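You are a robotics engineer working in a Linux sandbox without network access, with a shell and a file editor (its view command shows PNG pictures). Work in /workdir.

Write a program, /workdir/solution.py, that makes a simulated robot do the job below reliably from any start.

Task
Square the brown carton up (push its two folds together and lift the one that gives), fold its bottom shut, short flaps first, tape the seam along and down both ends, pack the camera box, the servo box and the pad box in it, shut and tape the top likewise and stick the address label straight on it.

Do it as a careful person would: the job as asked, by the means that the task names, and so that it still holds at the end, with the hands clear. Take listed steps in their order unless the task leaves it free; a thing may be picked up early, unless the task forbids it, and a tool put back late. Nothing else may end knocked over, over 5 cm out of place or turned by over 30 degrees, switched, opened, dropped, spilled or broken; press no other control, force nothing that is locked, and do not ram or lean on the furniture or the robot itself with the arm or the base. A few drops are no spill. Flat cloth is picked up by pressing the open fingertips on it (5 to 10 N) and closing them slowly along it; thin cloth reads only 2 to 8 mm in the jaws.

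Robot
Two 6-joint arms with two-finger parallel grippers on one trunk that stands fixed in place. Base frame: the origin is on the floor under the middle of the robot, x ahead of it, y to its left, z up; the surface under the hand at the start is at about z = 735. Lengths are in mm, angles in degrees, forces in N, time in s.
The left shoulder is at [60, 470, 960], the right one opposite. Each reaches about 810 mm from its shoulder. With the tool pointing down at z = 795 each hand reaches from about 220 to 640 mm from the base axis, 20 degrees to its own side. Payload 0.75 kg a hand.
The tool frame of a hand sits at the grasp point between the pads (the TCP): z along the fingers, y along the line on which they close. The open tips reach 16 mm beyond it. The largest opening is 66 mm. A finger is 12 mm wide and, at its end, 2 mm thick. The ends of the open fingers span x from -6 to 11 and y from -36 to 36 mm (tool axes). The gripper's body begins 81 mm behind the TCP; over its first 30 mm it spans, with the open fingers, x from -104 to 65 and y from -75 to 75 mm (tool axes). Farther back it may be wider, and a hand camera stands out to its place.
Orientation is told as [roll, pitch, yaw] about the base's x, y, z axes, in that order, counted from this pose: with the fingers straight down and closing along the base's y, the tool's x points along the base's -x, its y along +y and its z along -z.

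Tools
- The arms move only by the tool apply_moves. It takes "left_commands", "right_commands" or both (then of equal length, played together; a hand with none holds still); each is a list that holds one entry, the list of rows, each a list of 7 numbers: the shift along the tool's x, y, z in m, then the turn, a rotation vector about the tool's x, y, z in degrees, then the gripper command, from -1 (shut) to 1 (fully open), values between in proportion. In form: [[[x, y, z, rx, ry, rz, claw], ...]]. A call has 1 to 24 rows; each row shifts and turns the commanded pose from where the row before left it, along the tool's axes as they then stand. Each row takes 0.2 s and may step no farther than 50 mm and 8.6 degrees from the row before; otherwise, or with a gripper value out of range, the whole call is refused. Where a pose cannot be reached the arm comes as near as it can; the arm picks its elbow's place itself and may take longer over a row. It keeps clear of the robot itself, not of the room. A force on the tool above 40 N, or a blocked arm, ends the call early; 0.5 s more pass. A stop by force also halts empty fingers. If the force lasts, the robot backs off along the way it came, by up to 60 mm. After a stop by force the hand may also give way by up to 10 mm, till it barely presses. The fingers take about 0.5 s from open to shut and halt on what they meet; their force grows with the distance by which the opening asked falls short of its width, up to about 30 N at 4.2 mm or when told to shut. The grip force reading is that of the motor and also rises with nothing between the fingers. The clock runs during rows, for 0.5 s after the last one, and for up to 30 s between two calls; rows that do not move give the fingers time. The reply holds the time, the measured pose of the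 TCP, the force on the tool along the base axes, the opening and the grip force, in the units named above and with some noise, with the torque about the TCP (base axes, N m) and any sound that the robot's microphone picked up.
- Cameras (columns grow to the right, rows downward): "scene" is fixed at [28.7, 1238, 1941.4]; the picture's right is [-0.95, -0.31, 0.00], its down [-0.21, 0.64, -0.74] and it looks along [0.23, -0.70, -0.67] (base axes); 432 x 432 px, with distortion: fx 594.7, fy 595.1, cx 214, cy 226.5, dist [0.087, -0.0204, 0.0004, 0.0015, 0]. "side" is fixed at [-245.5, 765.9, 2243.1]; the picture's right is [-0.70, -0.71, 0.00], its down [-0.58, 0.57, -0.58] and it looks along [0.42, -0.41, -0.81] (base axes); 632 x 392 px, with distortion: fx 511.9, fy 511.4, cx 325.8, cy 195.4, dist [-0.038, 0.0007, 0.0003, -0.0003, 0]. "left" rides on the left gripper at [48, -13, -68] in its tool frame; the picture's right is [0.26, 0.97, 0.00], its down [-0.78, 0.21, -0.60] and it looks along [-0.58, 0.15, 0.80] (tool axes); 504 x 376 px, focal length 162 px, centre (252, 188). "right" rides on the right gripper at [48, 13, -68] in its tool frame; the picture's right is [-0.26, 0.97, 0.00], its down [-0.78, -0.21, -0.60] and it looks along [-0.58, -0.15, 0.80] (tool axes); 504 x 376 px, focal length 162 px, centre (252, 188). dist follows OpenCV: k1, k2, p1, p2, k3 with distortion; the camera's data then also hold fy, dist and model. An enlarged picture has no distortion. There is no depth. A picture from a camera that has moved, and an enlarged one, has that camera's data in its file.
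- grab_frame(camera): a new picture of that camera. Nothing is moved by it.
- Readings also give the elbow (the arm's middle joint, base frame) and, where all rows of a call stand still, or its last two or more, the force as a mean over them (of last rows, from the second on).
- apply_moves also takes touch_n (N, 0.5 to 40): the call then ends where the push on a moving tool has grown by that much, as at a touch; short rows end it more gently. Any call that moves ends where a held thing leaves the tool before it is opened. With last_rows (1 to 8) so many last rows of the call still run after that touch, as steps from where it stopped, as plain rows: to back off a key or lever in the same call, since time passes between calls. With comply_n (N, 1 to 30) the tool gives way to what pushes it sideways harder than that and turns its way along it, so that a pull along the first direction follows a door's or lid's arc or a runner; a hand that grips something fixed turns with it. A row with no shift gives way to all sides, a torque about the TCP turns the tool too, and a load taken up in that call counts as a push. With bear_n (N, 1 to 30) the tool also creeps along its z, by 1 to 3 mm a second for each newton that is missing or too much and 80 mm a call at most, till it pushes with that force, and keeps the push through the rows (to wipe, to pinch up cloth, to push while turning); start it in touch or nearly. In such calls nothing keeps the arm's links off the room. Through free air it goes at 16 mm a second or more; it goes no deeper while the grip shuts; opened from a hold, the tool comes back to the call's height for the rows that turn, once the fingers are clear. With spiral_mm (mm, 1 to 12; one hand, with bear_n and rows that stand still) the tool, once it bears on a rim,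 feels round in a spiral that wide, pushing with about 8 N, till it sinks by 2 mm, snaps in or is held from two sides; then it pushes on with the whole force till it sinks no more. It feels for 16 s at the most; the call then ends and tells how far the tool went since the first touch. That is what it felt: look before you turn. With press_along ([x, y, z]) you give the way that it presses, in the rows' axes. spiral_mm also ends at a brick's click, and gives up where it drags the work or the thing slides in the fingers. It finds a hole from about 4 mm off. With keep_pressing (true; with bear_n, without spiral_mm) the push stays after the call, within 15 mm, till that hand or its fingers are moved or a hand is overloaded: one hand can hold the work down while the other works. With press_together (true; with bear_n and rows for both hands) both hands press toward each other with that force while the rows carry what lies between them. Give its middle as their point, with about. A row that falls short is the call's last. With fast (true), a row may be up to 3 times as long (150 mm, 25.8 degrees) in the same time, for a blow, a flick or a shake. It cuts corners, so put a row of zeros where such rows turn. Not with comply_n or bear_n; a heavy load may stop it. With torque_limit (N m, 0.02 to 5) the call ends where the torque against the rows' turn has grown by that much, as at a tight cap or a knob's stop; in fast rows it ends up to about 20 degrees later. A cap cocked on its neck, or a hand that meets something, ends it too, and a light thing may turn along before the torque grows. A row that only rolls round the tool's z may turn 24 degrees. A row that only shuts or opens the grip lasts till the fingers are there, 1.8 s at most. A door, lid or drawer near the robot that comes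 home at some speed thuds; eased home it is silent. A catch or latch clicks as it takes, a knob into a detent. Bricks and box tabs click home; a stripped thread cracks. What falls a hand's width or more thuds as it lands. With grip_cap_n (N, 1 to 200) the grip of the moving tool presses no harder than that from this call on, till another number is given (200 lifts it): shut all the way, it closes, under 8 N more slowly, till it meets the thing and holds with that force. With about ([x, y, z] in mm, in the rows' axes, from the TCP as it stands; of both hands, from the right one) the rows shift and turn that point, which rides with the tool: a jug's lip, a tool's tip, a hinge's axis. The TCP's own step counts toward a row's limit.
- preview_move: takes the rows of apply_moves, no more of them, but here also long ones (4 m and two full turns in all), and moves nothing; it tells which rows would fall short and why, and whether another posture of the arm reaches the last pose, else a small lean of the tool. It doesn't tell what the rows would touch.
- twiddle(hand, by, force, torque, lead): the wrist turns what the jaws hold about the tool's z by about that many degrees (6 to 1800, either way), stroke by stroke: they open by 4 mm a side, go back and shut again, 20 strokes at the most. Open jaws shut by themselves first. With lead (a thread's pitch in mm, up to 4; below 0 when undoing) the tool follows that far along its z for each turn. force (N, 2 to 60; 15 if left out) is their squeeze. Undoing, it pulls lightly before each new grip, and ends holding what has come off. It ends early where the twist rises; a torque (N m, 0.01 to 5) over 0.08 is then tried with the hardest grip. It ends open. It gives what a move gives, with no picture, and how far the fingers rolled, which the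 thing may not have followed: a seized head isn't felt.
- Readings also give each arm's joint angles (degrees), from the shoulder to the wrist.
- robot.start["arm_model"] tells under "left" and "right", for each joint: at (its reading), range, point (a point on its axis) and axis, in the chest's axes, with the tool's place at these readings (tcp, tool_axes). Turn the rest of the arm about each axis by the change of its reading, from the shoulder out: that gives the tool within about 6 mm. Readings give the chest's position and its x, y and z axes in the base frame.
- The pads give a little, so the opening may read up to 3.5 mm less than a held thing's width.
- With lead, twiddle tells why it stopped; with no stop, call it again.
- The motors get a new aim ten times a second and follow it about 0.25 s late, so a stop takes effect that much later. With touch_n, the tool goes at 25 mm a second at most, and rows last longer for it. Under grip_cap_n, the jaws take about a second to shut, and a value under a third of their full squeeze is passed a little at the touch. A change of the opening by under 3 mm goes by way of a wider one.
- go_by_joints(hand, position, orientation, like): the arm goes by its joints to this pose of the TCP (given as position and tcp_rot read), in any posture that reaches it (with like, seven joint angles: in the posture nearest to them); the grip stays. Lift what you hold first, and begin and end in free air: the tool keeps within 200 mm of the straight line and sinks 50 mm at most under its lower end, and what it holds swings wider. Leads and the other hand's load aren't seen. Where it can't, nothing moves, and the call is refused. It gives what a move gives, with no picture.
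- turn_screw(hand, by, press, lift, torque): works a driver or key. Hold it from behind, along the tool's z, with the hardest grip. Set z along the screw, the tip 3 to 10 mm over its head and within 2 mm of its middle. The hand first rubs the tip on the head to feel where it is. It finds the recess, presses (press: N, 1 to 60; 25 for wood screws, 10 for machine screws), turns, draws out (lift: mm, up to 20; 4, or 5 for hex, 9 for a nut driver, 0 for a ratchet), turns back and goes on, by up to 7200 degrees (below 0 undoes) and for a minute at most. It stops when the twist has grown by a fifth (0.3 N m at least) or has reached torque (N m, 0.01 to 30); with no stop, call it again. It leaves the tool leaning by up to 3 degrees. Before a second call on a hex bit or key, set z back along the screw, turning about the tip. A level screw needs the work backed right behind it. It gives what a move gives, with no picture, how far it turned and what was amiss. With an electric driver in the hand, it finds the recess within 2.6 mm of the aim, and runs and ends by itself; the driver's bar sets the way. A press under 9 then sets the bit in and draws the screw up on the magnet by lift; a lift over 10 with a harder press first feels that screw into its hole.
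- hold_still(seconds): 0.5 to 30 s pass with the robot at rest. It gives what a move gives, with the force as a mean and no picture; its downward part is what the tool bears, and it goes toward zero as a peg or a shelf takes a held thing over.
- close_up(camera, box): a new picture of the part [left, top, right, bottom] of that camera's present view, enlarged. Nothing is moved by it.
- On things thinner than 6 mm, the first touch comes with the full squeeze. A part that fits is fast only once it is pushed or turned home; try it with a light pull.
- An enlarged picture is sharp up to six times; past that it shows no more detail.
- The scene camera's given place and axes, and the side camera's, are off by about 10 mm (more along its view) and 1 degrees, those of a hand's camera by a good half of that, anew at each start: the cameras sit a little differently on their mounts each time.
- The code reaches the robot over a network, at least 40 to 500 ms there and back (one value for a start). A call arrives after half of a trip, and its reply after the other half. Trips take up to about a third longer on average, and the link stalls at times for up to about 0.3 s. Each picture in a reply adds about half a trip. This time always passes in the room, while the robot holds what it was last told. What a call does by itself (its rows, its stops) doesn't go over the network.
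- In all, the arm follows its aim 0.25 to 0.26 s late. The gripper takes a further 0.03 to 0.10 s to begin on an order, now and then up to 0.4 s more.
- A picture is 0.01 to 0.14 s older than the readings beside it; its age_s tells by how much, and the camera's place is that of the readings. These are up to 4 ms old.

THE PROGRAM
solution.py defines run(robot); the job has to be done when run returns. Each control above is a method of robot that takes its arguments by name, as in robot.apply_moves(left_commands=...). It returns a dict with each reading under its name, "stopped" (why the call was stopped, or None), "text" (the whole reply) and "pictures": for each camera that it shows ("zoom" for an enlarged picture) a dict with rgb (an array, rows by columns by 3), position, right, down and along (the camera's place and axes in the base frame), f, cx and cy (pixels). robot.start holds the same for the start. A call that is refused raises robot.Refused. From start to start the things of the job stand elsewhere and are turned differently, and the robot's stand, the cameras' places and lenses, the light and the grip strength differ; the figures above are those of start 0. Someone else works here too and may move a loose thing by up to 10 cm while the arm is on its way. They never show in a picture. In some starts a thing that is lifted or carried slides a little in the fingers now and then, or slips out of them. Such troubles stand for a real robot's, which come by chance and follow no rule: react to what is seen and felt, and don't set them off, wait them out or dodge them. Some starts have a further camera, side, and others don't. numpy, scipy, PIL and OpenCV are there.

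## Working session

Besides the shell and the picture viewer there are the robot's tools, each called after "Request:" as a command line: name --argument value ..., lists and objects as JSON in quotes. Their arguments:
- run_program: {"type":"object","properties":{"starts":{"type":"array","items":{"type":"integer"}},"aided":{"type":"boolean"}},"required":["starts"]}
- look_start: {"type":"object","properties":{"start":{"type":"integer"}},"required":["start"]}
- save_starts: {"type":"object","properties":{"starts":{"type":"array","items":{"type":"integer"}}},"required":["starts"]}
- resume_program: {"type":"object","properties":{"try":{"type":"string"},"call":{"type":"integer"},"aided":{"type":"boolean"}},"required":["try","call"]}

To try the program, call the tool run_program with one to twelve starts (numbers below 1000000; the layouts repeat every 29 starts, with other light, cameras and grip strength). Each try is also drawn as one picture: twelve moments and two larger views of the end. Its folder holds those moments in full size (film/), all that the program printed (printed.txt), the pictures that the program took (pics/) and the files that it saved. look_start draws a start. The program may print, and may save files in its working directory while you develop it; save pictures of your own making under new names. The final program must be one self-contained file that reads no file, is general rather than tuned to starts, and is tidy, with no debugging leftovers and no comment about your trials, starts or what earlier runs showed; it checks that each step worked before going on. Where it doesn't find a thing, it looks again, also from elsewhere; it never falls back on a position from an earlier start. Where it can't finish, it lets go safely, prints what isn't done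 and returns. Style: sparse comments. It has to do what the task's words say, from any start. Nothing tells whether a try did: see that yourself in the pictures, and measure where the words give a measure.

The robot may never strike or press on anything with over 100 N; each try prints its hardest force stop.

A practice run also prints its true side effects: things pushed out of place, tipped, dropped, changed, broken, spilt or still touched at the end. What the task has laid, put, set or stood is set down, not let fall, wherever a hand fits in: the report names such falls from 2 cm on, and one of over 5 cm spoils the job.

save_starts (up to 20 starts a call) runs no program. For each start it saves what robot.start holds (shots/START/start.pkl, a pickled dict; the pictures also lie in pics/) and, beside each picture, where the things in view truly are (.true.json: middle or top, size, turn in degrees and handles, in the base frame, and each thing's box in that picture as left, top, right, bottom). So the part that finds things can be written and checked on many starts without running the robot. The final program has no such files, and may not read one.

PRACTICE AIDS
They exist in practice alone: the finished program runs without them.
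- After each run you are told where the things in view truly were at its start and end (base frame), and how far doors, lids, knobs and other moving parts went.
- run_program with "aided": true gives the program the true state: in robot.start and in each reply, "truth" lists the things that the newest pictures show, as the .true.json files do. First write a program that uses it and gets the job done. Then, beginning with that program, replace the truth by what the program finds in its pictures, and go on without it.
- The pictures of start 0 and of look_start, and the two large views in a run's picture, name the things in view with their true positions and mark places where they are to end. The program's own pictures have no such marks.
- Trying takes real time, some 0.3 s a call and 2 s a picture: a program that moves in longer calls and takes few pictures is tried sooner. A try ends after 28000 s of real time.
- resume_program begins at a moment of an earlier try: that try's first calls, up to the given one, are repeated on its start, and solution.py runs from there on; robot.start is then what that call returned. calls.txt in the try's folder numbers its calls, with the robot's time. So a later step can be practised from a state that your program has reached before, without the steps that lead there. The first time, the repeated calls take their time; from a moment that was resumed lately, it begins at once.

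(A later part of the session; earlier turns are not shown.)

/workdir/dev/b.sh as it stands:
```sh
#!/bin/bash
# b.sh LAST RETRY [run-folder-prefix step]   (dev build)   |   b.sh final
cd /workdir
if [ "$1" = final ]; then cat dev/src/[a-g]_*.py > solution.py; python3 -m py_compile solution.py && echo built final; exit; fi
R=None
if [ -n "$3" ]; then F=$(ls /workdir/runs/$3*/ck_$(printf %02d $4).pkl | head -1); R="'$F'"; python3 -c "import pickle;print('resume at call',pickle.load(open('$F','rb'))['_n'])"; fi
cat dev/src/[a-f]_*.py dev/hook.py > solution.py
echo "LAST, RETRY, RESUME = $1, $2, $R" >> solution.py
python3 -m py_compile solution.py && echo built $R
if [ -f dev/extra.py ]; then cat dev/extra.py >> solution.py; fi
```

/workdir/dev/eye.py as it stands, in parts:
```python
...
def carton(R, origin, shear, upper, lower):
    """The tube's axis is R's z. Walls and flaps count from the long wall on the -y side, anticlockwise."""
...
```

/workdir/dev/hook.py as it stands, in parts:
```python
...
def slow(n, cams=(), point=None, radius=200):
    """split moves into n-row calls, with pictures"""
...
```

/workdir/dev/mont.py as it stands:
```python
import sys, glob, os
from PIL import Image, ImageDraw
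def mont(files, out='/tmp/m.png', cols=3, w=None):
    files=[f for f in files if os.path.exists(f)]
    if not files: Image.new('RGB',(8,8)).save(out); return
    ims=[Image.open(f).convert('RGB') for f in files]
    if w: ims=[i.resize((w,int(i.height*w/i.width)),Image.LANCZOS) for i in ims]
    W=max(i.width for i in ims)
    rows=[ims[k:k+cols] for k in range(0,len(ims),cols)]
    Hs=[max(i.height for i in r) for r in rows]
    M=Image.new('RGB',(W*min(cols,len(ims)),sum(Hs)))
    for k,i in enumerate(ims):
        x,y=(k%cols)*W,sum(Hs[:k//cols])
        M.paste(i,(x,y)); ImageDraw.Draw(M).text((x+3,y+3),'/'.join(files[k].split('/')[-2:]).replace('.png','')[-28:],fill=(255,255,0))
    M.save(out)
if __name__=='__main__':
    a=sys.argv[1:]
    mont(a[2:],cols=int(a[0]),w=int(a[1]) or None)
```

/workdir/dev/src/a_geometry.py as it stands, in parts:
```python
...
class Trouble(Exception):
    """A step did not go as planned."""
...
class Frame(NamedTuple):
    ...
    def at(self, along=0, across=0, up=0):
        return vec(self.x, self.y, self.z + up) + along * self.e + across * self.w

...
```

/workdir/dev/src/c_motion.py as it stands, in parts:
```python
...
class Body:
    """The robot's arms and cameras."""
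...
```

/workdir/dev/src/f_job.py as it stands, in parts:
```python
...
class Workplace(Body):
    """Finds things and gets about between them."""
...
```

```bash
cd /workdir; W=175 dev/L 089_start9 15 15 a | grep -v fit | sed -n '3,22p'; grep "plan (" runs/089*/log.txt | cut -c10-
```

```text
  . 547 734s a  l [ 330  320 1040] e[0.5 0.5 1.1] r0.5 F[4 0 0] o0.1   
  . 548 735s g  l [308 240 963] e[ 0.6 -0.   0.6] r0.2 F[-3  2 -1] o0.1   
  . 549 737s g  l [256 100 944] e[ 0.1 -0.4 -0.3] r0.0 F[-2  4  0] o0.1   
  . 550 739s a  r [ 330 -320 1040] e[-3.6  0.   3.8] r0.7 F[0 0 0] o0.2   
  . 551 741s g  r [519 -81 944] e[-0.4  0.1 -1.1] r0.4 F[-7 -5 -1] o0.2   
   come_to (392 16 -33.6) [391.4  16.5 -32.7] [0.33, 0.79, 0.26, 0.75]
  . 556 744s a  l [286  80 841] e[ 1.4  2.  -0.2] r0.3 F[-2  4  1] o0.1 r [510 -73 904] e[-0.8  1.3 -2. ] r0.3 F[-6 -4  0] o0.2   
  . 557 747s a  r [457 -34 850] e[ 20.1 -13.   13.4] r2.6 F[  4 -11   9] o0.2   
  . 558 750s a  l [266  93 909] e[-0.2 -0.4  0.2] r0.4 F[ 0  0 -3] o0.1 r [510 -74 919] e[ 0.9 -2.1 -1.8] r0.4 F[-7 -5 -1] o0.2   
  . 559 752s a  l [266  93 904] e[-0.8 -0.3 -0.2] r0.3 F[0 0 2] o0.1 r [491 -59 841] e[-0.4 -0.7 -1.4] r0.3 F[-6 -4  1] o0.2   
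  . 560 755s a  l [321  57 850] e[ 2.9 -3.7  8.1] r1.3 F[ 1 -4  9] o0.1   
  . 561 757s a  l [266  93 919] e[ 1.6 -0.   0.8] r0.3 F[ 2 -4 -1] o0.1 r [510 -74 909] e[ 0.8 -0.8  1.9] r0.2 F[-1  1 -3] o0.2   
  . 562 760s a  l [321  57 850] e[1.4 0.2 2.8] r0.5 F[-1  0  5] o0.1 r [457 -34 850] e[ 8.8 -4.5  6.5] r1.4 F[ 0 -8  4] o0.2   
  . 563 762s a  l [303  69 808] e[ 2.3 -1.3  2. ] r0.5 F[ 2 -1  2] o0.1 r [474 -46 808] e[-1.3  7.6 22.2] r2.3 F[ 4  6 10] o0.2   
  . 565 773s a  l [310  64 945] e[-0.7 -0.  -0.3] r0.1 F[ 1  0 -3] o0.1 r [467 -43 945] e[0.1 0.  3.7] r0.2 F[ 0  1 -3] o0.2   
  . 566 774s g  l [342 223 983] e[0.1 0.2 1.2] r0.2 F[ 4 -3  0] o0.1   
  . 567 776s g  l [ 330  320 1040] e[0.  0.  0.8] r0.4 F[ 4 -1 -1] o0.1   
  . 568 778s a  l [ 330  320 1040] e[-1.5 -0.1  0.7] r0.4 F[4 0 0] o65.6   
  . 569 780s g  r [ 330 -320 1040] e[ 0.5 -0.2  0.5] r0.4 F[4 0 1] o0.2   
  . 570 782s a  r [ 330 -320 1040] e[-0.2 -0.7  1. ] r0.6 F[2 1 0] o66.2   
start1/log.txt:   plan (380 -7 -35.7) (533 -159 -3.8) edge 240.0
start10/log.txt:   plan (380 -7 -35.7) (475 -201 2.2) edge 235.0
start12/log.txt:   plan (380 -27 -36.8) (462 -249 8.5) edge 190.0
start16/log.txt:   plan (380 -37 -37.5) (511 -332 -0.0) edge 235.0
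start2/log.txt:   plan (380 -17 -36.2) (480 -206 7.4) edge 240.0
start4/log.txt:   plan (399 -27 -38.5) (537 -198 -6.9) edge 335.0
start5/log.txt:   plan (380 -27 -36.8) (455 -257 6.7) edge 235.0
start6/log.txt:   plan (409 -37 -39.9) (543 -211 -8.2) edge 340.0
start8/log.txt:   plan (409 -47 -40.5) (536 -233 -8.0) edge 340.0
start9/log.txt:   plan (400 13 -36.1) (499 -190 -0.0) edge 335.0
```

```bash
cd /workdir; ls runs/089_start9/v0[45]*; python3 dev/mont.py 1 1900 $(ls runs/089_start9/v04[01]*_carton.jpg | head -1) $(ls runs/089_start9/v05[5]*come.jpg | head -1) $(ls runs/089_start9/v057*carton.jpg | head -1)
```

```text
runs/089_start9/v0410_carton.jpg
runs/089_start9/v0414_carton.jpg
runs/089_start9/v0424_come.jpg
runs/089_start9/v0440_carton.jpg
runs/089_start9/v0450_come.jpg
runs/089_start9/v0464_carton.jpg
runs/089_start9/v0468_carton.jpg
runs/089_start9/v0471_camera_box.jpg
runs/089_start9/v0476_camera_box.jpg
runs/089_start9/v0483_inhand.jpg
runs/089_start9/v0491_end12.jpg
runs/089_start9/v0495_carton.jpg
runs/089_start9/v0498_servo_box.jpg
runs/089_start9/v0504_servo_box.jpg
runs/089_start9/v0511_inhand.jpg
runs/089_start9/v0519_end13.jpg
runs/089_start9/v0523_carton.jpg
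runs/089_start9/v0526_pad_box.jpg
runs/089_start9/v0531_pad_box.jpg
runs/089_start9/v0538_inhand.jpg
runs/089_start9/v0546_end14.jpg
runs/089_start9/v0555_come.jpg
runs/089_start9/v0574_carton.jpg
runs/089_start9/v0582_carton.jpg
runs/089_start9/v0591_come.jpg
```

View /tmp/m.png

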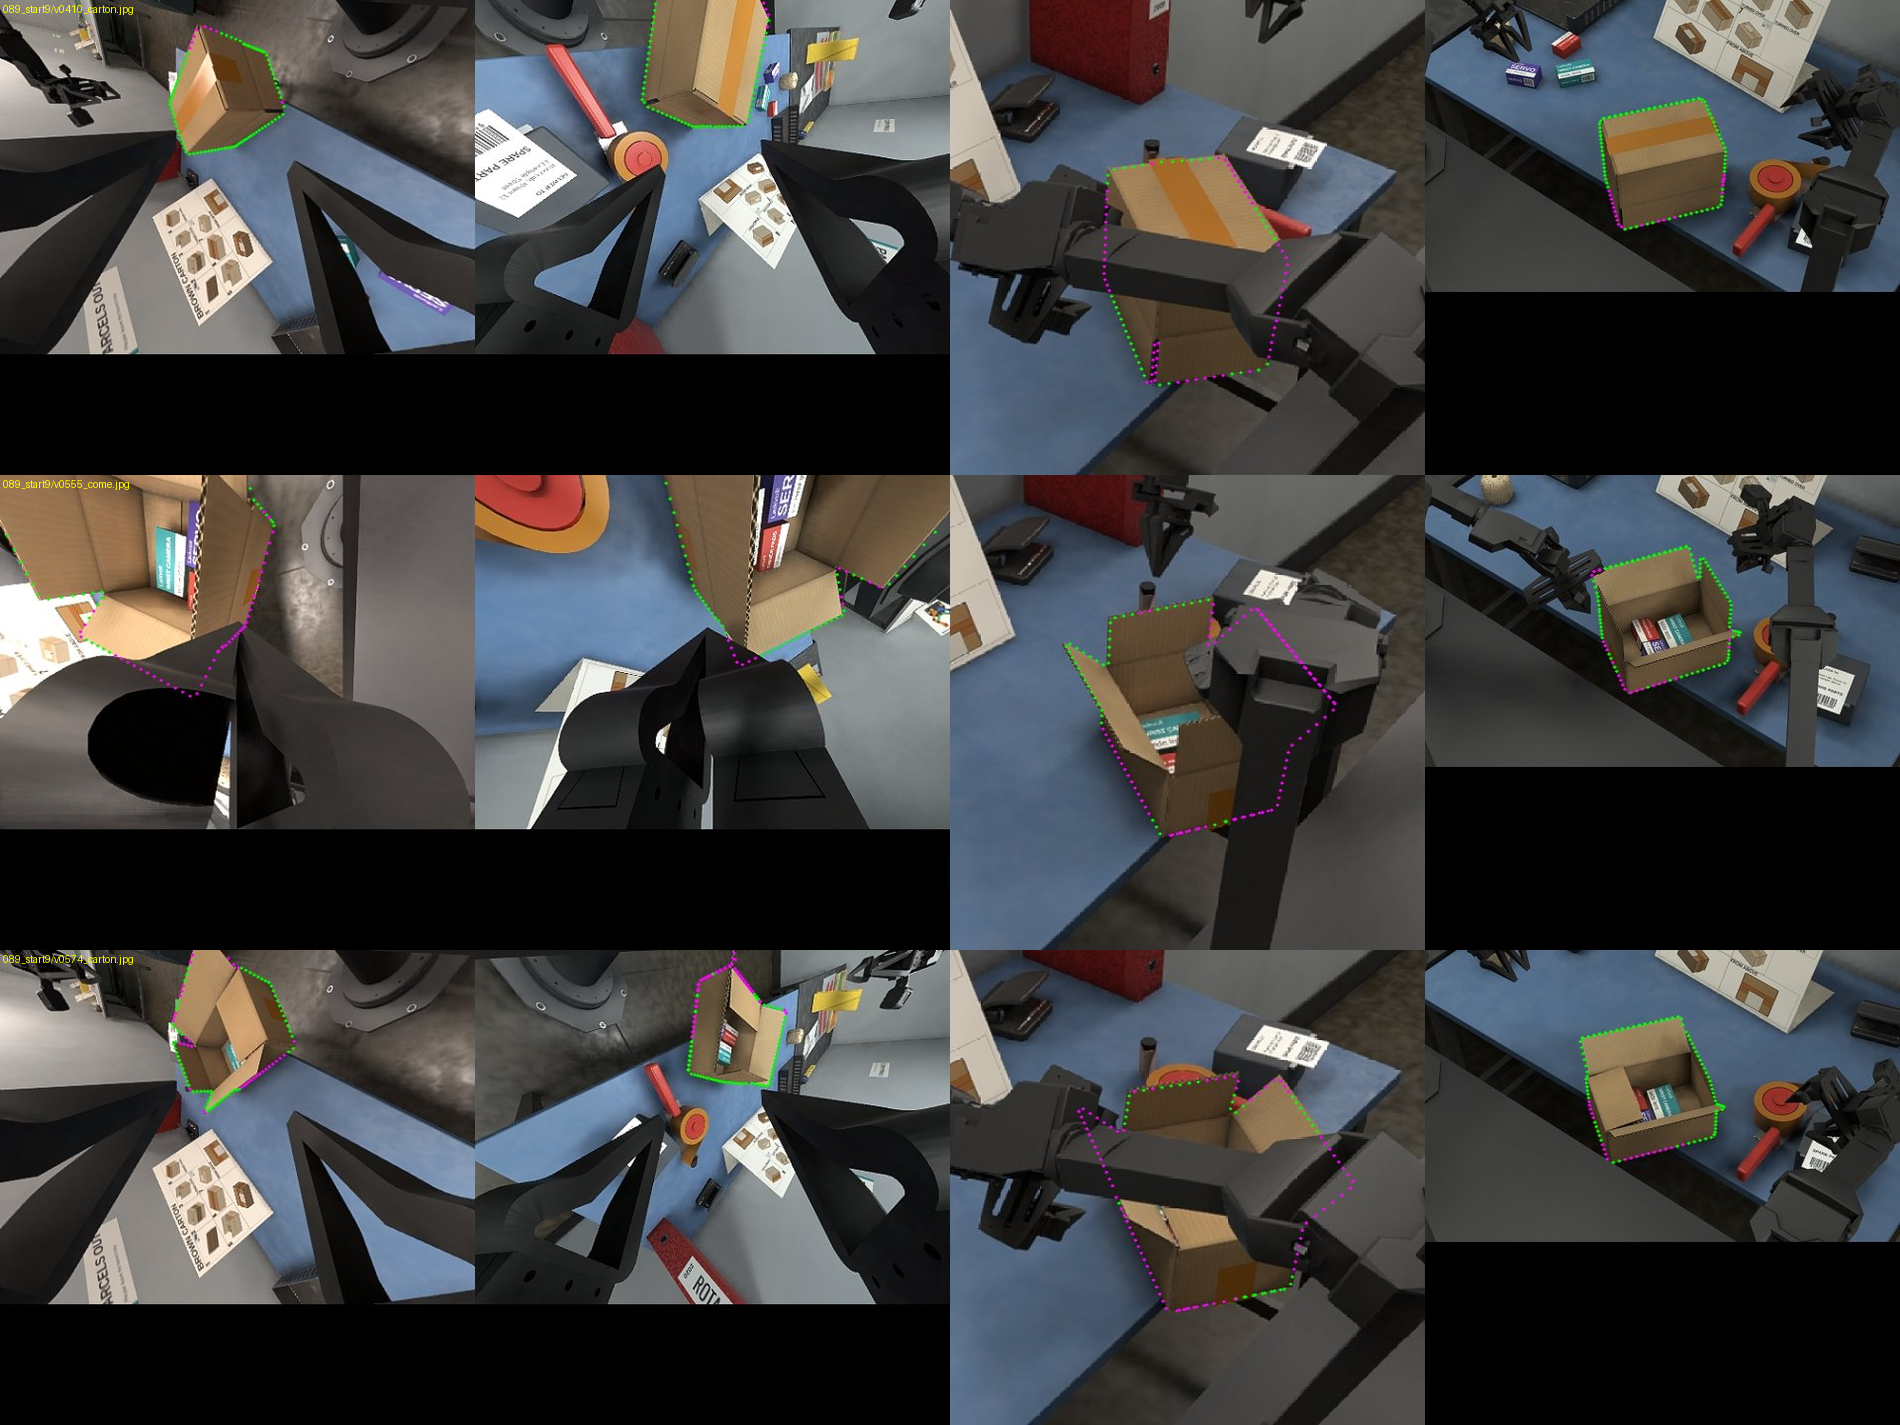

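```bash
cd /workdir; for s in 6 9 4 16; do W=120 dev/L 089_start$s 15 15 a | grep -E "^##|fit|locate" | sed 's/ TRUE.*lT/ lT/' | sed -n '1p;3,7p'; done; for s in 1 10; do W=150 dev/L 089_start$s 17 18 a | grep -E "^##|fit|locate|=====|is_taped" | grep -v "fit \[ *[-0-9.]* *[-0-9.]* *[-0-9.]* *[-0-9.]*\] \[ *[0-9]*\]" | sed 's/ [bflr][BTW]=[0-9]*//g' | sed -n '1p;5p;7,16p'; done
```

```text
## 089_start6/log.txt
     fit [410.4 -22.8 -40.9  92.  -48.8  85.4 -47.6  86. ] [61 67 52 44]
     fit [410.4 -22.8 -40.9  92.  -48.3  25.9 -47.5  86. ] [60 69 52 51]
     fit [410.4 -22.9 -40.9  92.  -48.8  85.4 -47.7  38.4] [61 61 50 41]
     fit [410.4 -23.  -40.9  92.  -48.2   4.3 -47.7   0.6] [60 59 46 29]
   locate (410 -23 -40.9) [-48.3  25.9 -47.5  86. ] lT=87 lW=88 
## 089_start9/log.txt
     fit [365.3  28.5 -36.7  91.3 -47.3  86.  -48.   86.3] [39 57 17 67]
     fit [365.2  29.4 -36.4  91.  -47.2  11.7 -46.9  85.7] [58 52 19 75]
     fit [365.2  28.4 -36.6  91.3 -48.4  86.  -48.   15. ] [40 55 16 69]
     fit [365.2  29.5 -36.4  91.  -47.2  11.6 -46.8   6.2] [55 48 20 76]
   locate (365 29 -36.4) [-47.2  11.7 -46.9  85.7] lT=11 lW=89 rB
## 089_start4/log.txt
     fit [393.8 -20.6 -38.4  91.3 -49.   82.4 -45.7  84.8] [38 61 27 67]
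     fit [393.7 -20.4 -38.5  91.6 -45.7  15.1 -45.3  84.8] [32 62 21 62]
     fit [393.9 -20.4 -38.4  91.3 -48.3  82.  -45.2  33.1] [40 58 31 66]
     fit [393.6 -20.3 -38.5  91.8 -46.1  14.7 -45.1  -0.1] [33 56 22 51]
   locate (394 -21 -38.4) [-49.   82.4 -45.7  84.8] lT=87 lW=89 
## 089_start16/log.txt
     fit [379.6 -28.6 -38.7  91.7 -47.3  85.3 -47.2  88.2] [61 73 62 38]
     fit [379.5 -28.8 -38.7  91.7 -47.5  14.2 -47.3  88.1] [53 73 61 38]
     fit [379.4 -28.8 -38.7  91.7 -48.   85.4 -47.6  41.4] [62 64 62 46]
     fit [379.4 -29.2 -38.7  91.8 -47.4  -0.5 -47.9  29.7] [50 57 51 44]
   locate (380 -29 -38.7) [-47.3  85.3 -47.2  88.2] lT=84 lW=88 
## 089_start1/log.txt
     fit [379.5   5.2 -36.6  91.2  82.4  90.   80.2  90. ] [68 60 75 11]
     fit [ 532.2 -160.    -4.4] [90 51 61]
     fit [-1.   0.  -4.4 -1. ] [67]
     fit [ 0.4  0.8 -0.2  0. ] [87]
     fit [ 0.4  0.8 -0.2  0. ] [86]
     fit [ 0.4  0.7 -0.1  0. ] [87]
     fit [  7.2   1.  -36.1   0. ] [14]
     fit [  4.   -0.2 -11.9  -1. ] [78]
     fit [379.3   6.5 -36.6  91.3  87.2  90.   86.3  90. ] [70 87 86 12]
     fit [379.3   6.4 -36.6  91.4  59.   86.9  82.4  88. ] [60 85 83 11]
   locate (379 6 -36.6) [87.2 90.  86.3 90. ] TRUE (378 3 -37) z787
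## 089_start10/log.txt
     fit [378.5  -1.9 -35.9  90.9  81.   90.   89.5  90.5] [61 21 39 55]
     fit [ 473.9 -200.1    1.5] [95 91 63]
     fit [ 2.  -0.2 -0.8  1. ] [81]
     fit [ 2.  -0.3 -0.8  1. ] [81]
     fit [  3.3   1.2 -41.2  -8. ] [20]
     fit [389.3  -4.9 -34.1  90.8  61.1  86.8  66.7  84.7] [74 73 53 49]
     fit [389.2  -4.9 -34.   90.9   4.9   3.2   0.   12.7] [48 52 23 29]
     fit [389.2  -4.6 -33.9  90.8   5.8  85.    3.6  85.9] [46 47 27 22]
     fit [389.3  -4.9 -34.1  90.8  59.5  87.4  66.5  87.7] [74 73 54 48]
     fit [389.2  -4.8 -33.9  90.9 -38.    5.8 -38.7  12.5] [37 50 19 31]
   locate (389 -5 -34.1) [61.1 86.8 66.7 84.7] TRUE (387 -8 -34) z787
```

```bash
cd /workdir; W=200 dev/L 089_start8 3 3 a | grep -v fit | sed -n '/lying/,$p' | sed 's/ [bflr][BT]=[0-9]*//g' | head -14;  W=250 dev/L 089_start12 2 3 a | grep -E "plan_flat|find carton|lying|REACH|STOP" | sed 's/ [bflr][BT]=[0-9]*//g' | head -12
```

```text
   lying (453 183 -91.1) 30.5 TRUE [448.0, 183.0, 737.0] -91.0 tilt 0 lW=31
  . 187 260s a  l [ 330  320 1040] e[-2.5 -0.1  2. ] r0.4 F[ 1 -1 -1] o0.0   
  . 188 262s g  l [458 291 833] e[-0.2 -0.   0.7] r0.3 F[-4  1  0] o0.0   
  . 189 264s a  r [ 330 -320 1040] e[-2.  -0.3  1.3] r0.5 F[ 4 -1  1] o23.5   
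  . 190 266s g  r [447 -86 843] e[-0.1  0.4 -0.1] r0.3 F[-3 -2  2] o23.5   
   come_to (453 183 -91.1) [453.3 184.6 -91.3] [0.55, 0.45, 0.54, 0.62]
  . 195 269s a  l [458 291 783] e[-1.4  0.  -0.3] r0.4 F[2 0 2] o0.0 r [447 -86 823] e[-0.3  0.8  0.9] r0.1 F[-2 -2  2] o23.5   
  . 196 274s a  l [458 310 773] e[1.8 7.2 4.7] r0.8 F[-5 19 16] o0.0 r [450  71 895] e[ 13.5 -14.1  -9.6] r1.6 F[ -6 -17  15] o41.0   
  . 197 279s a  l [455 141 917] e[-1.4 -0.   1.2] r0.2 F[ 1 -1  1] o0.0   
  . 198 281s a  l [455 141 907] e[ -4.8   3.2 -19.9] r2.2 F[0 0 2] o0.0   
  . 199 282s a  r [450  71 895] e[ -3.   -2.7 -27. ] r2.9 F[-1 -1 -2] o24.8   
  . 200 284s a  r [450  71 895] e[ -2.4  -1.3 -25.2] r2.3 F[ 3  2 -2] o66.1   
  . 201 286s a  r [449  23 946] e[ 2.6 -0.8  0.6] r0.2 F[ 4  5 -1] o66.1   
  . 202 290s a  l [457 240 865] e[-2.   1.  -7.7] r0.8 F[ 2 -2  3] o0.0   
   plan_flat  (370 135 -90.0)
   find carton (332 97 -70.0) TRUE [326.0, 100.0, 737.0] -69.0 tilt 0 lW=2
   find carton (370 129 -89.1) TRUE [362.0, 132.0, 737.0] -88.0 tilt 0 lW=2
   plan_flat  (370 129 -89.1)
   plan_flat  (370 129 -89.1)
   find carton (371 129 -89.0) TRUE [362.0, 132.0, 737.0] -88.0 tilt 0 lW=2
   lying (371 140 -89.5) 34.9 TRUE [363.0, 142.0, 737.0] -88.0 tilt 0 lW=34
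  . 160 200s a  l [372 284 836] e[  0.3  -8.9 -24.5] r0.7 F[-2  2  1] o0.1  STOP stopped in row 5 (right hand): the held thing left the tool; the commanded pose is now the measured one 
   lying (356 238 -87.0) 17.1 TRUE [346.0, 239.0, 737.0] -86.0 tilt 0 lW=17
   find carton (356 239 -86.7) 
   plan_flat  (356 239 -86.7)
   find carton (367 239 -85.8) TRUE [346.0, 239.0, 737.0] -86.0 tilt 0 lW=17
```

```bash
cd /workdir; for s in 1 4 9 5 6 10 16 2 12 8; do echo "-- $s $(W=220 dev/L 089_start$s 3 3 a | grep -m1 lying | cut -c1-70)"; W=220 dev/L 089_start$s 3 3 a | grep -A5 -m1 come_to | tail -4 | sed -n '1p;3p' | cut -c14-170; done
```

```text
-- 1    lying (407 251 -90.0) 38.9 TRUE [407.0, 244.0, 737.0] -91.0 tilt 0 
a  l [409 378 773] e[0.8 0.7 0.6] r0.1 F[-3  7  2] o0.1 r [406 140 895] e[ 5.8 -2.9 -1.6] r0.7 F[-3 -7 14] o24.8   
a  l [409 209 907] e[-0.9 -0.2 -2.5] r0.4 F[ 1  0 16] o0.1   
-- 4    lying (441 212 -89.8) 38.4 TRUE [442.0, 204.0, 737.0] -90.0 tilt 0 
a  l [443 339 773] e[-0.4  1.3  1.2] r0.3 F[-2  6  2] o0.1 r [441 101 895] e[ 6.5 -1.3 -1. ] r0.9 F[ 3  1 15] o25.5   
a  l [443 170 907] e[-1.3  0.1 -2.6] r0.3 F[ 0  2 15] o0.1   
-- 9    lying (431 209 -88.4) 42.4 TRUE [422.0, 209.0, 737.0] -88.0 tilt 0 
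a  l [430 336 773] e[0.4 0.3 1.2] r0.2 F[0 9 2] o0.1 r [433  98 895] e[ 5.  -1.4  0.3] r0.5 F[-2 -7 17] o24.6   
a  l [435 168 907] e[ 0.1  0.3 -1.2] r0.2 F[-2  5 16] o0.1   
-- 5    lying (371 141 -86.5) 33.6 TRUE [373.0, 140.0, 737.0] -86.0 tilt 0 
a  l [365 267 773] e[-1.2 -0.7  0.2] r0.2 F[0 5 1] o0.0 r [380  30 895] e[ 3.3 -1.6 -3.1] r0.6 F[-2 -6 13] o26.9   
a  l [376  99 907] e[ 0.6 -0.5 -1.7] r0.2 F[ 1  3 19] o0.0   
-- 6    lying (456 184 -90.9) 48.3 TRUE [453.0, 185.0, 737.0] -90.0 tilt 0 
a  l [461 311 773] e[-0.7  0.6  0.6] r0.4 F[1 7 2] o0.0 r [454  73 895] e[ 4.7 -2.3  0.7] r0.8 F[-4 -7 14] o25.8   
a  l [458 143 907] e[ 0.2 -0.8 -0.8] r0.4 F[-1  3 19] o0.0   
-- 10    lying (382 201 -91.8) 35.3 TRUE [382.0, 199.0, 737.0] -92.0 tilt 0 
a  l [388 328 773] e[-0.3  0.6  0.1] r0.4 F[-2  7  2] o0.0 r [381  90 895] e[ 4.4 -1.  -0.5] r0.5 F[-1 -5 17] o25.6   
a  l [383 160 907] e[-0.8 -0.6 -1.8] r0.3 F[ 0  1 16] o0.0   
-- 16    lying (454 70 -89.4) 33.8 TRUE [452.0, 70.0, 737.0] -89.0 tilt 0 lW
a  l [455 197 773] e[-0.2 -0.4  3.1] r0.8 F[2 5 2] o0.0 r [457 -41 895] e[ 7.2 -3.2 -0.3] r0.9 F[-1 -3 13] o25.1   
a  l [457  28 907] e[-1.3 -1.  -2.7] r0.2 F[-1  2 18] o0.0   
-- 2    lying (372 221 -88.0) 32.1 TRUE [368.0, 219.0, 737.0] -88.0 tilt 0 
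a  l [370 348 773] e[2.  2.7 3. ] r0.5 F[-4 13  8] o0.1 r [378 110 895] e[ 8.9 -5.4 -0.7] r1.2 F[-1 -9 15] o25.9   
a  l [376 179 907] e[-0.5 -0.4  1.2] r0.4 F[-3  4 19] o0.1   
-- 12    lying (371 140 -89.5) 34.9 TRUE [363.0, 142.0, 737.0] -88.0 tilt 0 
a  l [373 266 773] e[6.  8.6 1.2] r1.6 F[ 3 21 11] o0.1 r [375  28 895] e[ 47.2 -42.9 -12.6] r4.0 F[ -2 -35  14] o29.2   
a  l [372 284 836] e[  0.3  -8.9 -24.5] r0.7 F[-2  2  1] o0.1  STOP stopped in row 5 (right hand): the held thing left the tool; the commanded pose is now th
-- 8    lying (453 183 -91.1) 30.5 TRUE [448.0, 183.0, 737.0] -91.0 tilt 0 
a  l [458 310 773] e[1.8 7.2 4.7] r0.8 F[-5 19 16] o0.0 r [450  71 895] e[ 13.5 -14.1  -9.6] r1.6 F[ -6 -17  15] o41.0   
a  l [455 141 907] e[ -4.8   3.2 -19.9] r2.2 F[0 0 2] o0.0   
```

```bash
cd /workdir; cat > dev/extra.py <<'EOF'

_come = Workplace.come_to_carton
def come(self, *a):
    _come(self, *a); slow(3, ('left', 'right', 'side', 'scene'), self.carton.at(0, 0, 80), 300)
Workplace.come_to_carton = come
_go = Body.go
def go(self, *legs, **k):
    _go(self, *legs, **k)
    if len(legs) == 10: raise Trouble('enough')
Body.go = go
EOF
dev/b.sh 3 0 089_start12 3
```

```text
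resume at call 124
built '/workdir/runs/089_start12/ck_03.pkl'
```

Request:
resume_program --try "089_start12" --call 124 --aided true

```text
start 12: the program ran to its end; ended at 201 s after 74 calls; force stops 0; side effects: carton right is still touched; carton left is still touched; picture: runs/091_start12/film.png
truly, at the start (base frame, mm): brown carton middle [326.0, 100.0, 737.0], turned -69.0 degrees; camera box middle [515.0, 306.0, 752.0], turned -172.0 degrees; brown carton inside top [284.0, 85.0, 813.0], turned -69.0 degrees; servo box middle [312.0, 285.0, 755.0], turned 100.0 degrees; pad box middle [298.0, 437.0, 751.0], turned -41.0 degrees; address label middle [453.0, -420.0, 810.0], turned -101.0 degrees; brown carton back bottom flap middle [297.0, -71.0, 746.0], turned to 0.0 degrees (shut 90.0, open 0.0); brown carton right bottom flap middle [313.0, -103.0, 739.0], turned to -0.0 degrees (shut 90.0, open 0.0); brown carton back wall middle [379.0, -39.0, 746.0], turned to 178.0 degrees (shut 90.0, open 0.0); brown carton right wall middle [392.0, -72.0, 739.0], turned to 2.0 degrees (shut 90.0, open 0.0); brown carton front bottom flap middle [243.0, 69.0, 737.0], turned to 0.0 degrees (shut 90.0, open 0.0); brown carton left bottom flap middle [234.0, 103.0, 743.0], turned to 0.0 degrees (shut 90.0, open 0.0); ball of twine middle [385.0, 570.0, 770.0], turned -90.0 degrees; brown carton back top flap middle [462.0, -8.0, 746.0], turned to 0.0 degrees (shut 90.0, open 0.0); brown carton left wall middle [313.0, 133.0, 743.0], turned to 2.0 degrees (shut 90.0, open 0.0); brown carton left top flap middle [392.0, 164.0, 743.0], turned to 0.0 degrees (shut 90.0, open 0.0)
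truly, at the end (base frame, mm): brown carton middle [367.0, 145.0, 737.0], turned -87.0 degrees; camera box middle [555.0, 305.0, 752.0], turned -171.0 degrees; brown carton inside top [322.0, 143.0, 814.0], turned -87.0 degrees; servo box middle [437.0, 381.0, 755.0], turned 123.0 degrees; pad box middle [298.0, 437.0, 751.0], turned -41.0 degrees; address label middle [453.0, -420.0, 810.0], turned -101.0 degrees; brown carton left wall middle [362.0, 252.0, 814.0], turned to 86.1 degrees (shut 90.0, open 0.0); brown carton right wall middle [372.0, 28.0, 814.0], turned to 86.1 degrees (shut 90.0, open 0.0); brown carton left top flap middle [447.0, 256.0, 814.0], turned to 0.0 degrees (shut 90.0, open 0.0); brown carton left bottom flap middle [277.0, 248.0, 814.0], turned to 0.0 degrees (shut 90.0, open 0.0); brown carton right top flap middle [457.0, 32.0, 814.0], turned to -0.0 degrees (shut 90.0, open 0.0); brown carton back wall middle [367.0, 135.0, 891.0], turned to 93.9 degrees (shut 90.0, open 0.0); brown carton right bottom flap middle [287.0, 24.0, 814.0], turned to 0.0 degrees (shut 90.0, open 0.0); brown carton back top flap middle [456.0, 139.0, 890.0], turned to 0.0 degrees (shut 90.0, open 0.0); brown carton back bottom flap middle [278.0, 131.0, 890.0], turned to 0.0 degrees (shut 90.0, open 0.0); brown carton front bottom flap middle [278.0, 141.0, 737.0], turned to 0.1 degrees (shut 90.0, open 0.0)
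truly, parts that move: brown carton back bottom flap turns from 90 (shut) to 0 (open) degrees: 0 at the start, 0 to 0 on the way, 0 at the end; brown carton right bottom flap turns from 90 (shut) to 0 (open) degrees: -0 at the start, -0 to -0 on the way, 0 at the end; brown carton back wall turns from 90 (shut) to 0 (open) degrees: 178 at the start, 86 to 178 on the way, 93.9 at the end; brown carton right wall turns from 90 (shut) to 0 (open) degrees: 2 at the start, 2 to 94 on the way, 86.1 at the end; brown carton front bottom flap turns from 90 (shut) to 0 (open) degrees: 0 at the start, 0 to 0.1 on the way, 0.1 at the end; brown carton left bottom flap turns from 90 (shut) to 0 (open) degrees: 0 at the start, 0 to 0 on the way, 0 at the end; brown carton back top flap turns from 90 (shut) to 0 (open) degrees: 0 at the start, 0 to 0 on the way, 0 at the end; brown carton left wall turns from 90 (shut) to 0 (open) degrees: 2 at the start, 2 to 94 on the way, 86.1 at the end
```

```bash
cd /workdir; W=220 dev/L 091_start12 3 3 a | grep -v fit | sed -n '/come_to/,$p' | sed 's/ [bflr][BT]=[0-9]*//g' | tail -18 | cut -c1-170; ls runs/091_start12/s0*; python3 dev/mont.py 1 1500 $(ls runs/091_start12/s0*.jpg | tail -4)
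```

```text
       TRUE [364.0, 142.0, 737.0] -88.0 tilt 0 lW=35
  . 163 186s a  l [374 250 784] e[ 0.5 -0.2 -1. ] r0.2 F[ 2 -1  3] o0.3 r [ 377 -126  837] e[-0.3  0.9  1. ] r0.3 F[-4 -2  2] o24.1   
       TRUE [364.0, 142.0, 737.0] -88.0 tilt 0 lW=35
  . 168 188s a  l [374 242 773] e[ 1.5 -0.5  0. ] r0.2 F[-3  1  2] o0.3 r [376 -94 827] e[-0.3 -0.7  1.2] r0.2 F[-3 -2  2] o24.1   
       TRUE [364.0, 142.0, 737.0] -88.0 tilt 0 lW=35
  . 173 190s a  l [374 242 771] e[ 1.2 -2.2  1.7] r0.4 F[ 2 -1  5] o0.3 r [376 -77 837] e[-1.3 -0.3 -2.5] r0.3 F[-1 -2 -3] o24.2   
       TRUE [364.0, 148.0, 738.0] -89.0 tilt 1 lW=38
  . 178 192s a  l [374 247 773] e[ 0.6 -1.9  1.7] r0.4 F[2 2 7] o0.3 r [376 -63 855] e[-0.1 -2.1 -5. ] r0.5 F[ 0 -4 -2] o25.3   
       TRUE [364.0, 148.0, 740.0] -88.0 tilt 2 lW=44
  . 183 194s a  l [374 251 774] e[ 0.5 -1.7  2.1] r0.5 F[2 3 8] o0.3 r [376 -46 871] e[ 0.5 -4.2 -5.9] r0.8 F[-1 -8 -1] o27.2   
       TRUE [364.0, 149.0, 741.0] -88.0 tilt 2 lW=51
  . 188 197s a  l [374 256 774] e[ 0.7 -1.3  2.8] r0.4 F[-1  8 10] o0.3 r [376 -26 882] e[  3.4  -8.8 -11.2] r1.6 F[ -1 -11  -1] o29.5   
       TRUE [365.0, 149.0, 738.0] -87.0 tilt 0 lW=60
  . 193 199s a  l [374 261 774] e[1.  1.5 4.4] r0.7 F[-3 15 16] o0.3 r [376  -4 890] e[ 4.4 -5.2 -6. ] r0.8 F[ -6 -15  14] o27.7   
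       TRUE [365.0, 149.0, 737.0] -87.0 tilt 0 lW=74
  . 198 201s a  l [374 265 773] e[1.5 0.9 4.5] r0.7 F[-1  0 -1] o0.3 r [375  20 894] e[ 7.3 -5.4  1. ] r0.9 F[2 2 0] o24.5  STOP stopped in row 3 (right hand): the held t
   TROUBLE stopped in row 3 (right hand): the held thing left the tool; the commanded pose is now the measured one ['square:1552', 'bend_past_square:1531', 'go:2113']
===== FAILED square the carton
runs/091_start12/s0162.jpg
runs/091_start12/s0167.jpg
runs/091_start12/s0172.jpg
runs/091_start12/s0177.jpg
runs/091_start12/s0182.jpg
runs/091_start12/s0187.jpg
runs/091_start12/s0192.jpg
runs/091_start12/s0197.jpg
```

View /tmp/m.png

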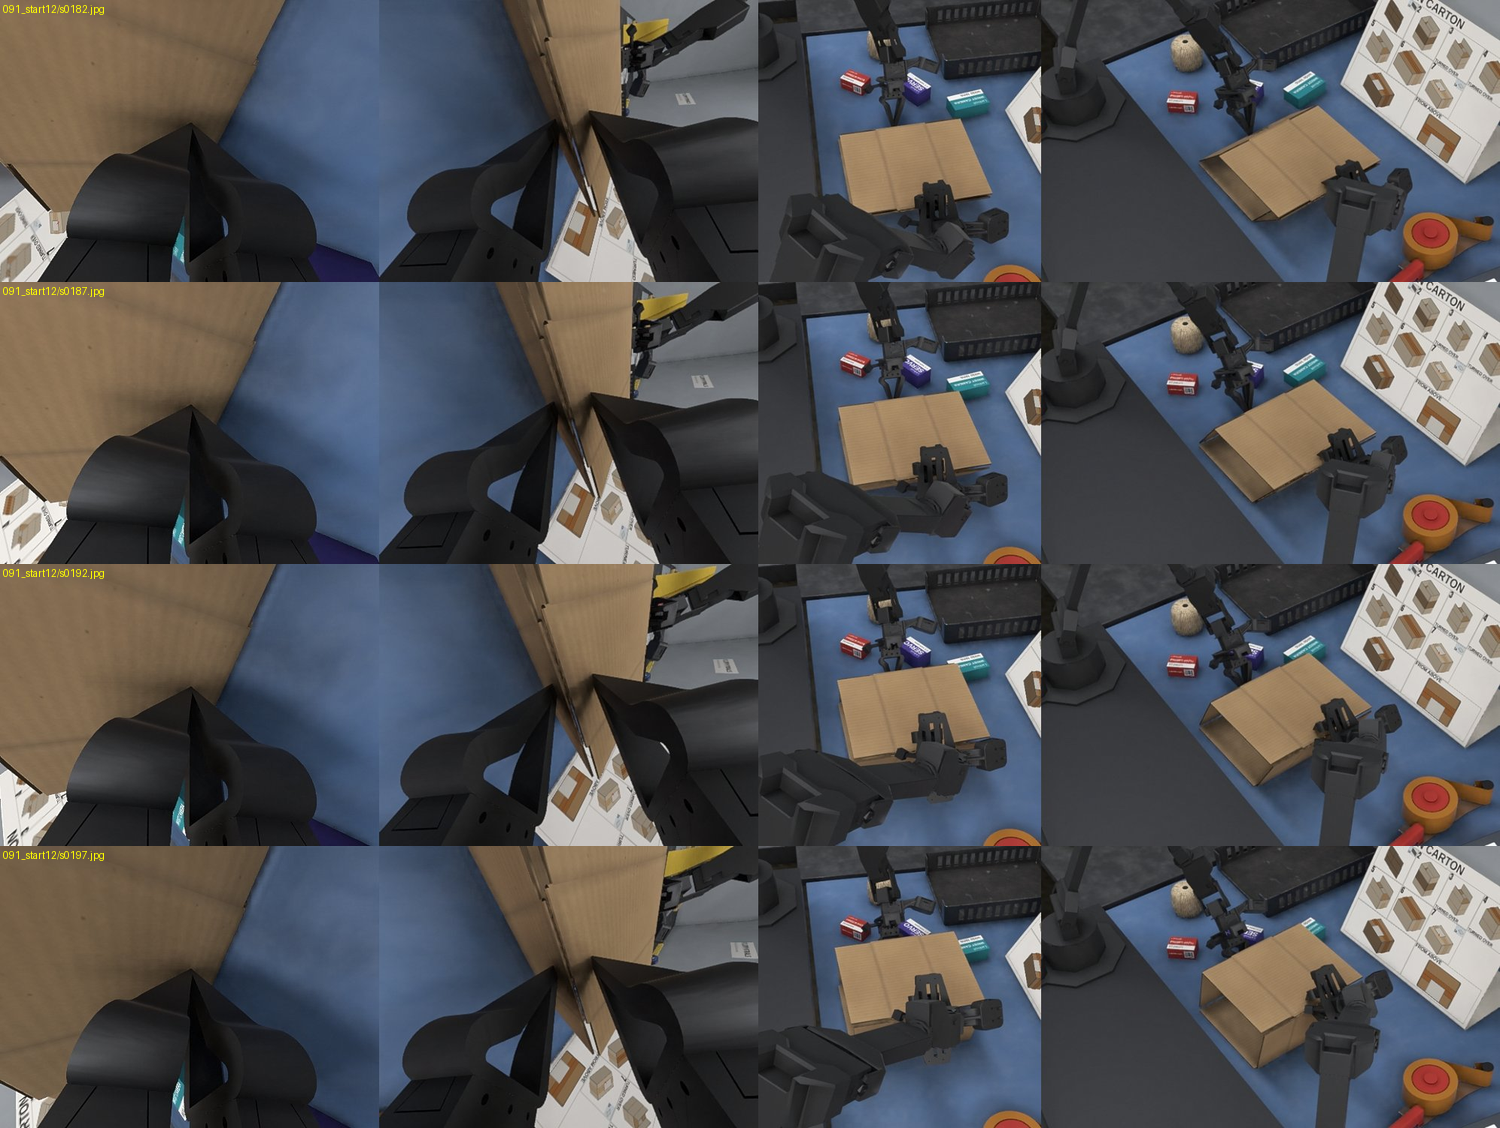

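```bash
cd /workdir; rm dev/extra.py; for s in 10 16; do W=150 dev/L 089_start$s 17 17 a | grep -v fit | sed 's/ \[\[.*//; s/ [bflr][BW]=[0-9]*//g' | grep -B6 -A1 -m1 TROUBLE;  W=150 dev/L 089_start$s 17 18 | grep -E "locate|is_taped" | sed 's/ [bflr][BW]=[0-9]*//g'; done; echo; W=150 dev/L 089_start1 17 17 a | grep -v fit | grep -B9 -m1 snap;  W=150 dev/L 089_start1 18 18 a | sed 's/ [bflr][BWT]=[0-9]*//g' | head -5
```

```text
  . 580 926s a  l [430  27 855] e[ 0.3 -0.3  1.1] r0.4 F[-1  4 26] o0.0   
  . 581 928s a  r [ 256   89 1028] e[ 3.8 -0.5  1.1] r1.7 F[ 1 -5  7] o22.1 HEARD rip  
  . 582 933s a  r [167 154 952] e[ 0.1 -0.4 -2.4] r0.2 F[ 0 -6 -3] o22.0   
   in_hand tape gun sag 5.3 [ 40.2 -16.5   0.9] force 32.5
  . 584 935s a  r [171 151 952] e[ 0.7 -0.1  4. ] r0.6 F[-1  7 -6] o22.0   
  . 585 939s a  r [171 151 918] e[ 0.2  1.  -3.2] r0.6 F[-4 -1 -1] o23.2 HEARD rip, rip, snap, rip  
   TROUBLE the tape has parted ['tape:1810', 'tape_near_end:1781', 'lay:1748']
  . 586 940s a  l [431  41 920] e[0.4 0.7 2.1] r0.2 F[ 0 -1 -3] o0.0   
   locate (378 -2 -35.8) [56.8 87.4 52.1 84.7] TRUE (376 -4 -36) z787 bT=51 fT=51 lT=88 rT=88
   locate (389 -5 -34.1) [61.1 86.8 66.7 84.7] TRUE (387 -8 -34) z787 bT=90 fT=90 lT=90 rT=90
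   locate (389 -5 -34.1) [87.4 90.  86.1 88.8] TRUE (387 -8 -34) z787 bT=90 fT=90 lT=90 rT=90
   locate (389 -6 -34.1) [88.2 90.  88.9 90. ] TRUE (387 -8 -34) z787 bT=90 fT=90 lT=90 rT=90
   is_taped True [[55, -116, 100, 102], [95, 98, 84, 104], [105, 98, 44, 103], [116, 0, 0, 0], [0, 31, 90, 0]]
   locate (389 -5 -34.2) [88.5 90.  88.8 90. ] TRUE (387 -8 -34) z787 bT=90 fT=90 lT=90 rT=90
  . 558 796s a  l [441   6 855] e[-1.7 -1.2  0.8] r0.3 F[-2  3 23] o0.0   
  . 559 798s a  r [ 270   74 1025] e[3.1 0.5 2.1] r1.2 F[ 1 -5  7] o21.8 HEARD rip  
  . 560 802s a  r [185 142 950] e[-0.4  0.3 -0.4] r0.1 F[ 1 -4 -1] o21.8   
   in_hand tape gun sag 2.5 [ 37.2 -16.5   1.1] force 33.3
  . 562 803s a  r [189 139 950] e[ 0.9 -0.7 -0.1] r0.2 F[ 0  6 -7] o21.8   
  . 563 807s a  r [189 139 916] e[1.5 1.4 0.2] r0.5 F[-3  0 -1] o23.1 HEARD rip, rip, snap, rip  
   TROUBLE the tape has parted ['tape:1810', 'tape_near_end:1781', 'lay:1748']
  . 564 809s a  l [443  20 920] e[ 1.1 -0.2  3.7] r0.3 F[ 0  0 -2] o0.0   
   locate (388 -20 -38.6) [52.6 88.  52.3 89.2] TRUE (388 -22 -39) z787 bT=52 fT=50 lT=87 rT=88
   locate (400 -25 -37.2) [65.5 88.  87.5 89.2] TRUE (399 -26 -37) z787 bT=90 fT=90 lT=90 rT=90
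   locate (400 -25 -37.2) [84.2 90.  87.2 90.3] TRUE (399 -26 -37) z787 bT=90 fT=90 lT=90 rT=90
   locate (400 -25 -37.3) [83.4 90.  87.9 90. ] TRUE (399 -26 -37) z787 bT=90 fT=90 lT=90 rT=90
   is_taped True [[64, -89, 100, 107], [94, 106, 101, 105], [104, 109, 99, 104], [111, 0, 0, 0], [0, 52, 9, 0]]
   locate (400 -25 -37.3) [83.3 90.  87.3 90. ] TRUE (399 -26 -37) z787 bT=90 fT=90 lT=90 rT=90

  . 586 1009s a  r [172 164 951] e[-1.7  0.1 -2.6] r0.4 F[ 1 -6 -2] o22.1   
   in_hand tape gun sag 3.7 [ 37.9 -16.5   1.9] force 32.8 [[0.87], [0.86], [0.87], [0.56], [0.18], [0.14]]
  . 588 1011s a  r [175 159 951] e[-0.1  1.3  3. ] r0.4 F[ 0  6 -7] o22.1   
  . 589 1015s a  r [175 159 917] e[0.7 0.  0.5] r0.4 F[-4  0 -2] o23.2 HEARD rip, rip  
  . 590 1017s a  r [169 163 917] e[-2.4 -0.5 -3.6] r0.5 F[ 0 -6 -2] o23.3   
  . 591 1018s a  r [174 160 934] e[ 0.6 -1.8  1. ] r0.6 F[-1  5 -7] o23.3   
  . 592 1020s a  r [184 153 951] e[-1.4 -0.1  2.2] r0.3 F[ 0  7 -8] o23.3   
  . 593 1021s a  r [190 148 961] e[-0.6  0.5  2.2] r0.1 F[ 0  6 -6] o23.3   
  . 594 1022s a  r [193 146 967] e[-0.9  0.2  2.5] r0.2 F[ 0  6 -6] o22.8   
  . 595 1023s a  r [191 147 969] e[ 0.5 -0.6  2.4] r0.6 F[ 0  0 -6] o22.7 HEARD snap  
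## 089_start1/log.txt
===== 18 stick the label on, call 614, 1059s, cpu 54
     fit [379.3   6.5 -36.6  91.3  87.5  90.   86.5  90. ] [67 90 88 13]
   locate (379 6 -36.6) [87.5 90.  86.5 90. ] TRUE (378 3 -37) z787
     fit [  3.2 -40.1  -0.6] [5 0 0 0]
```

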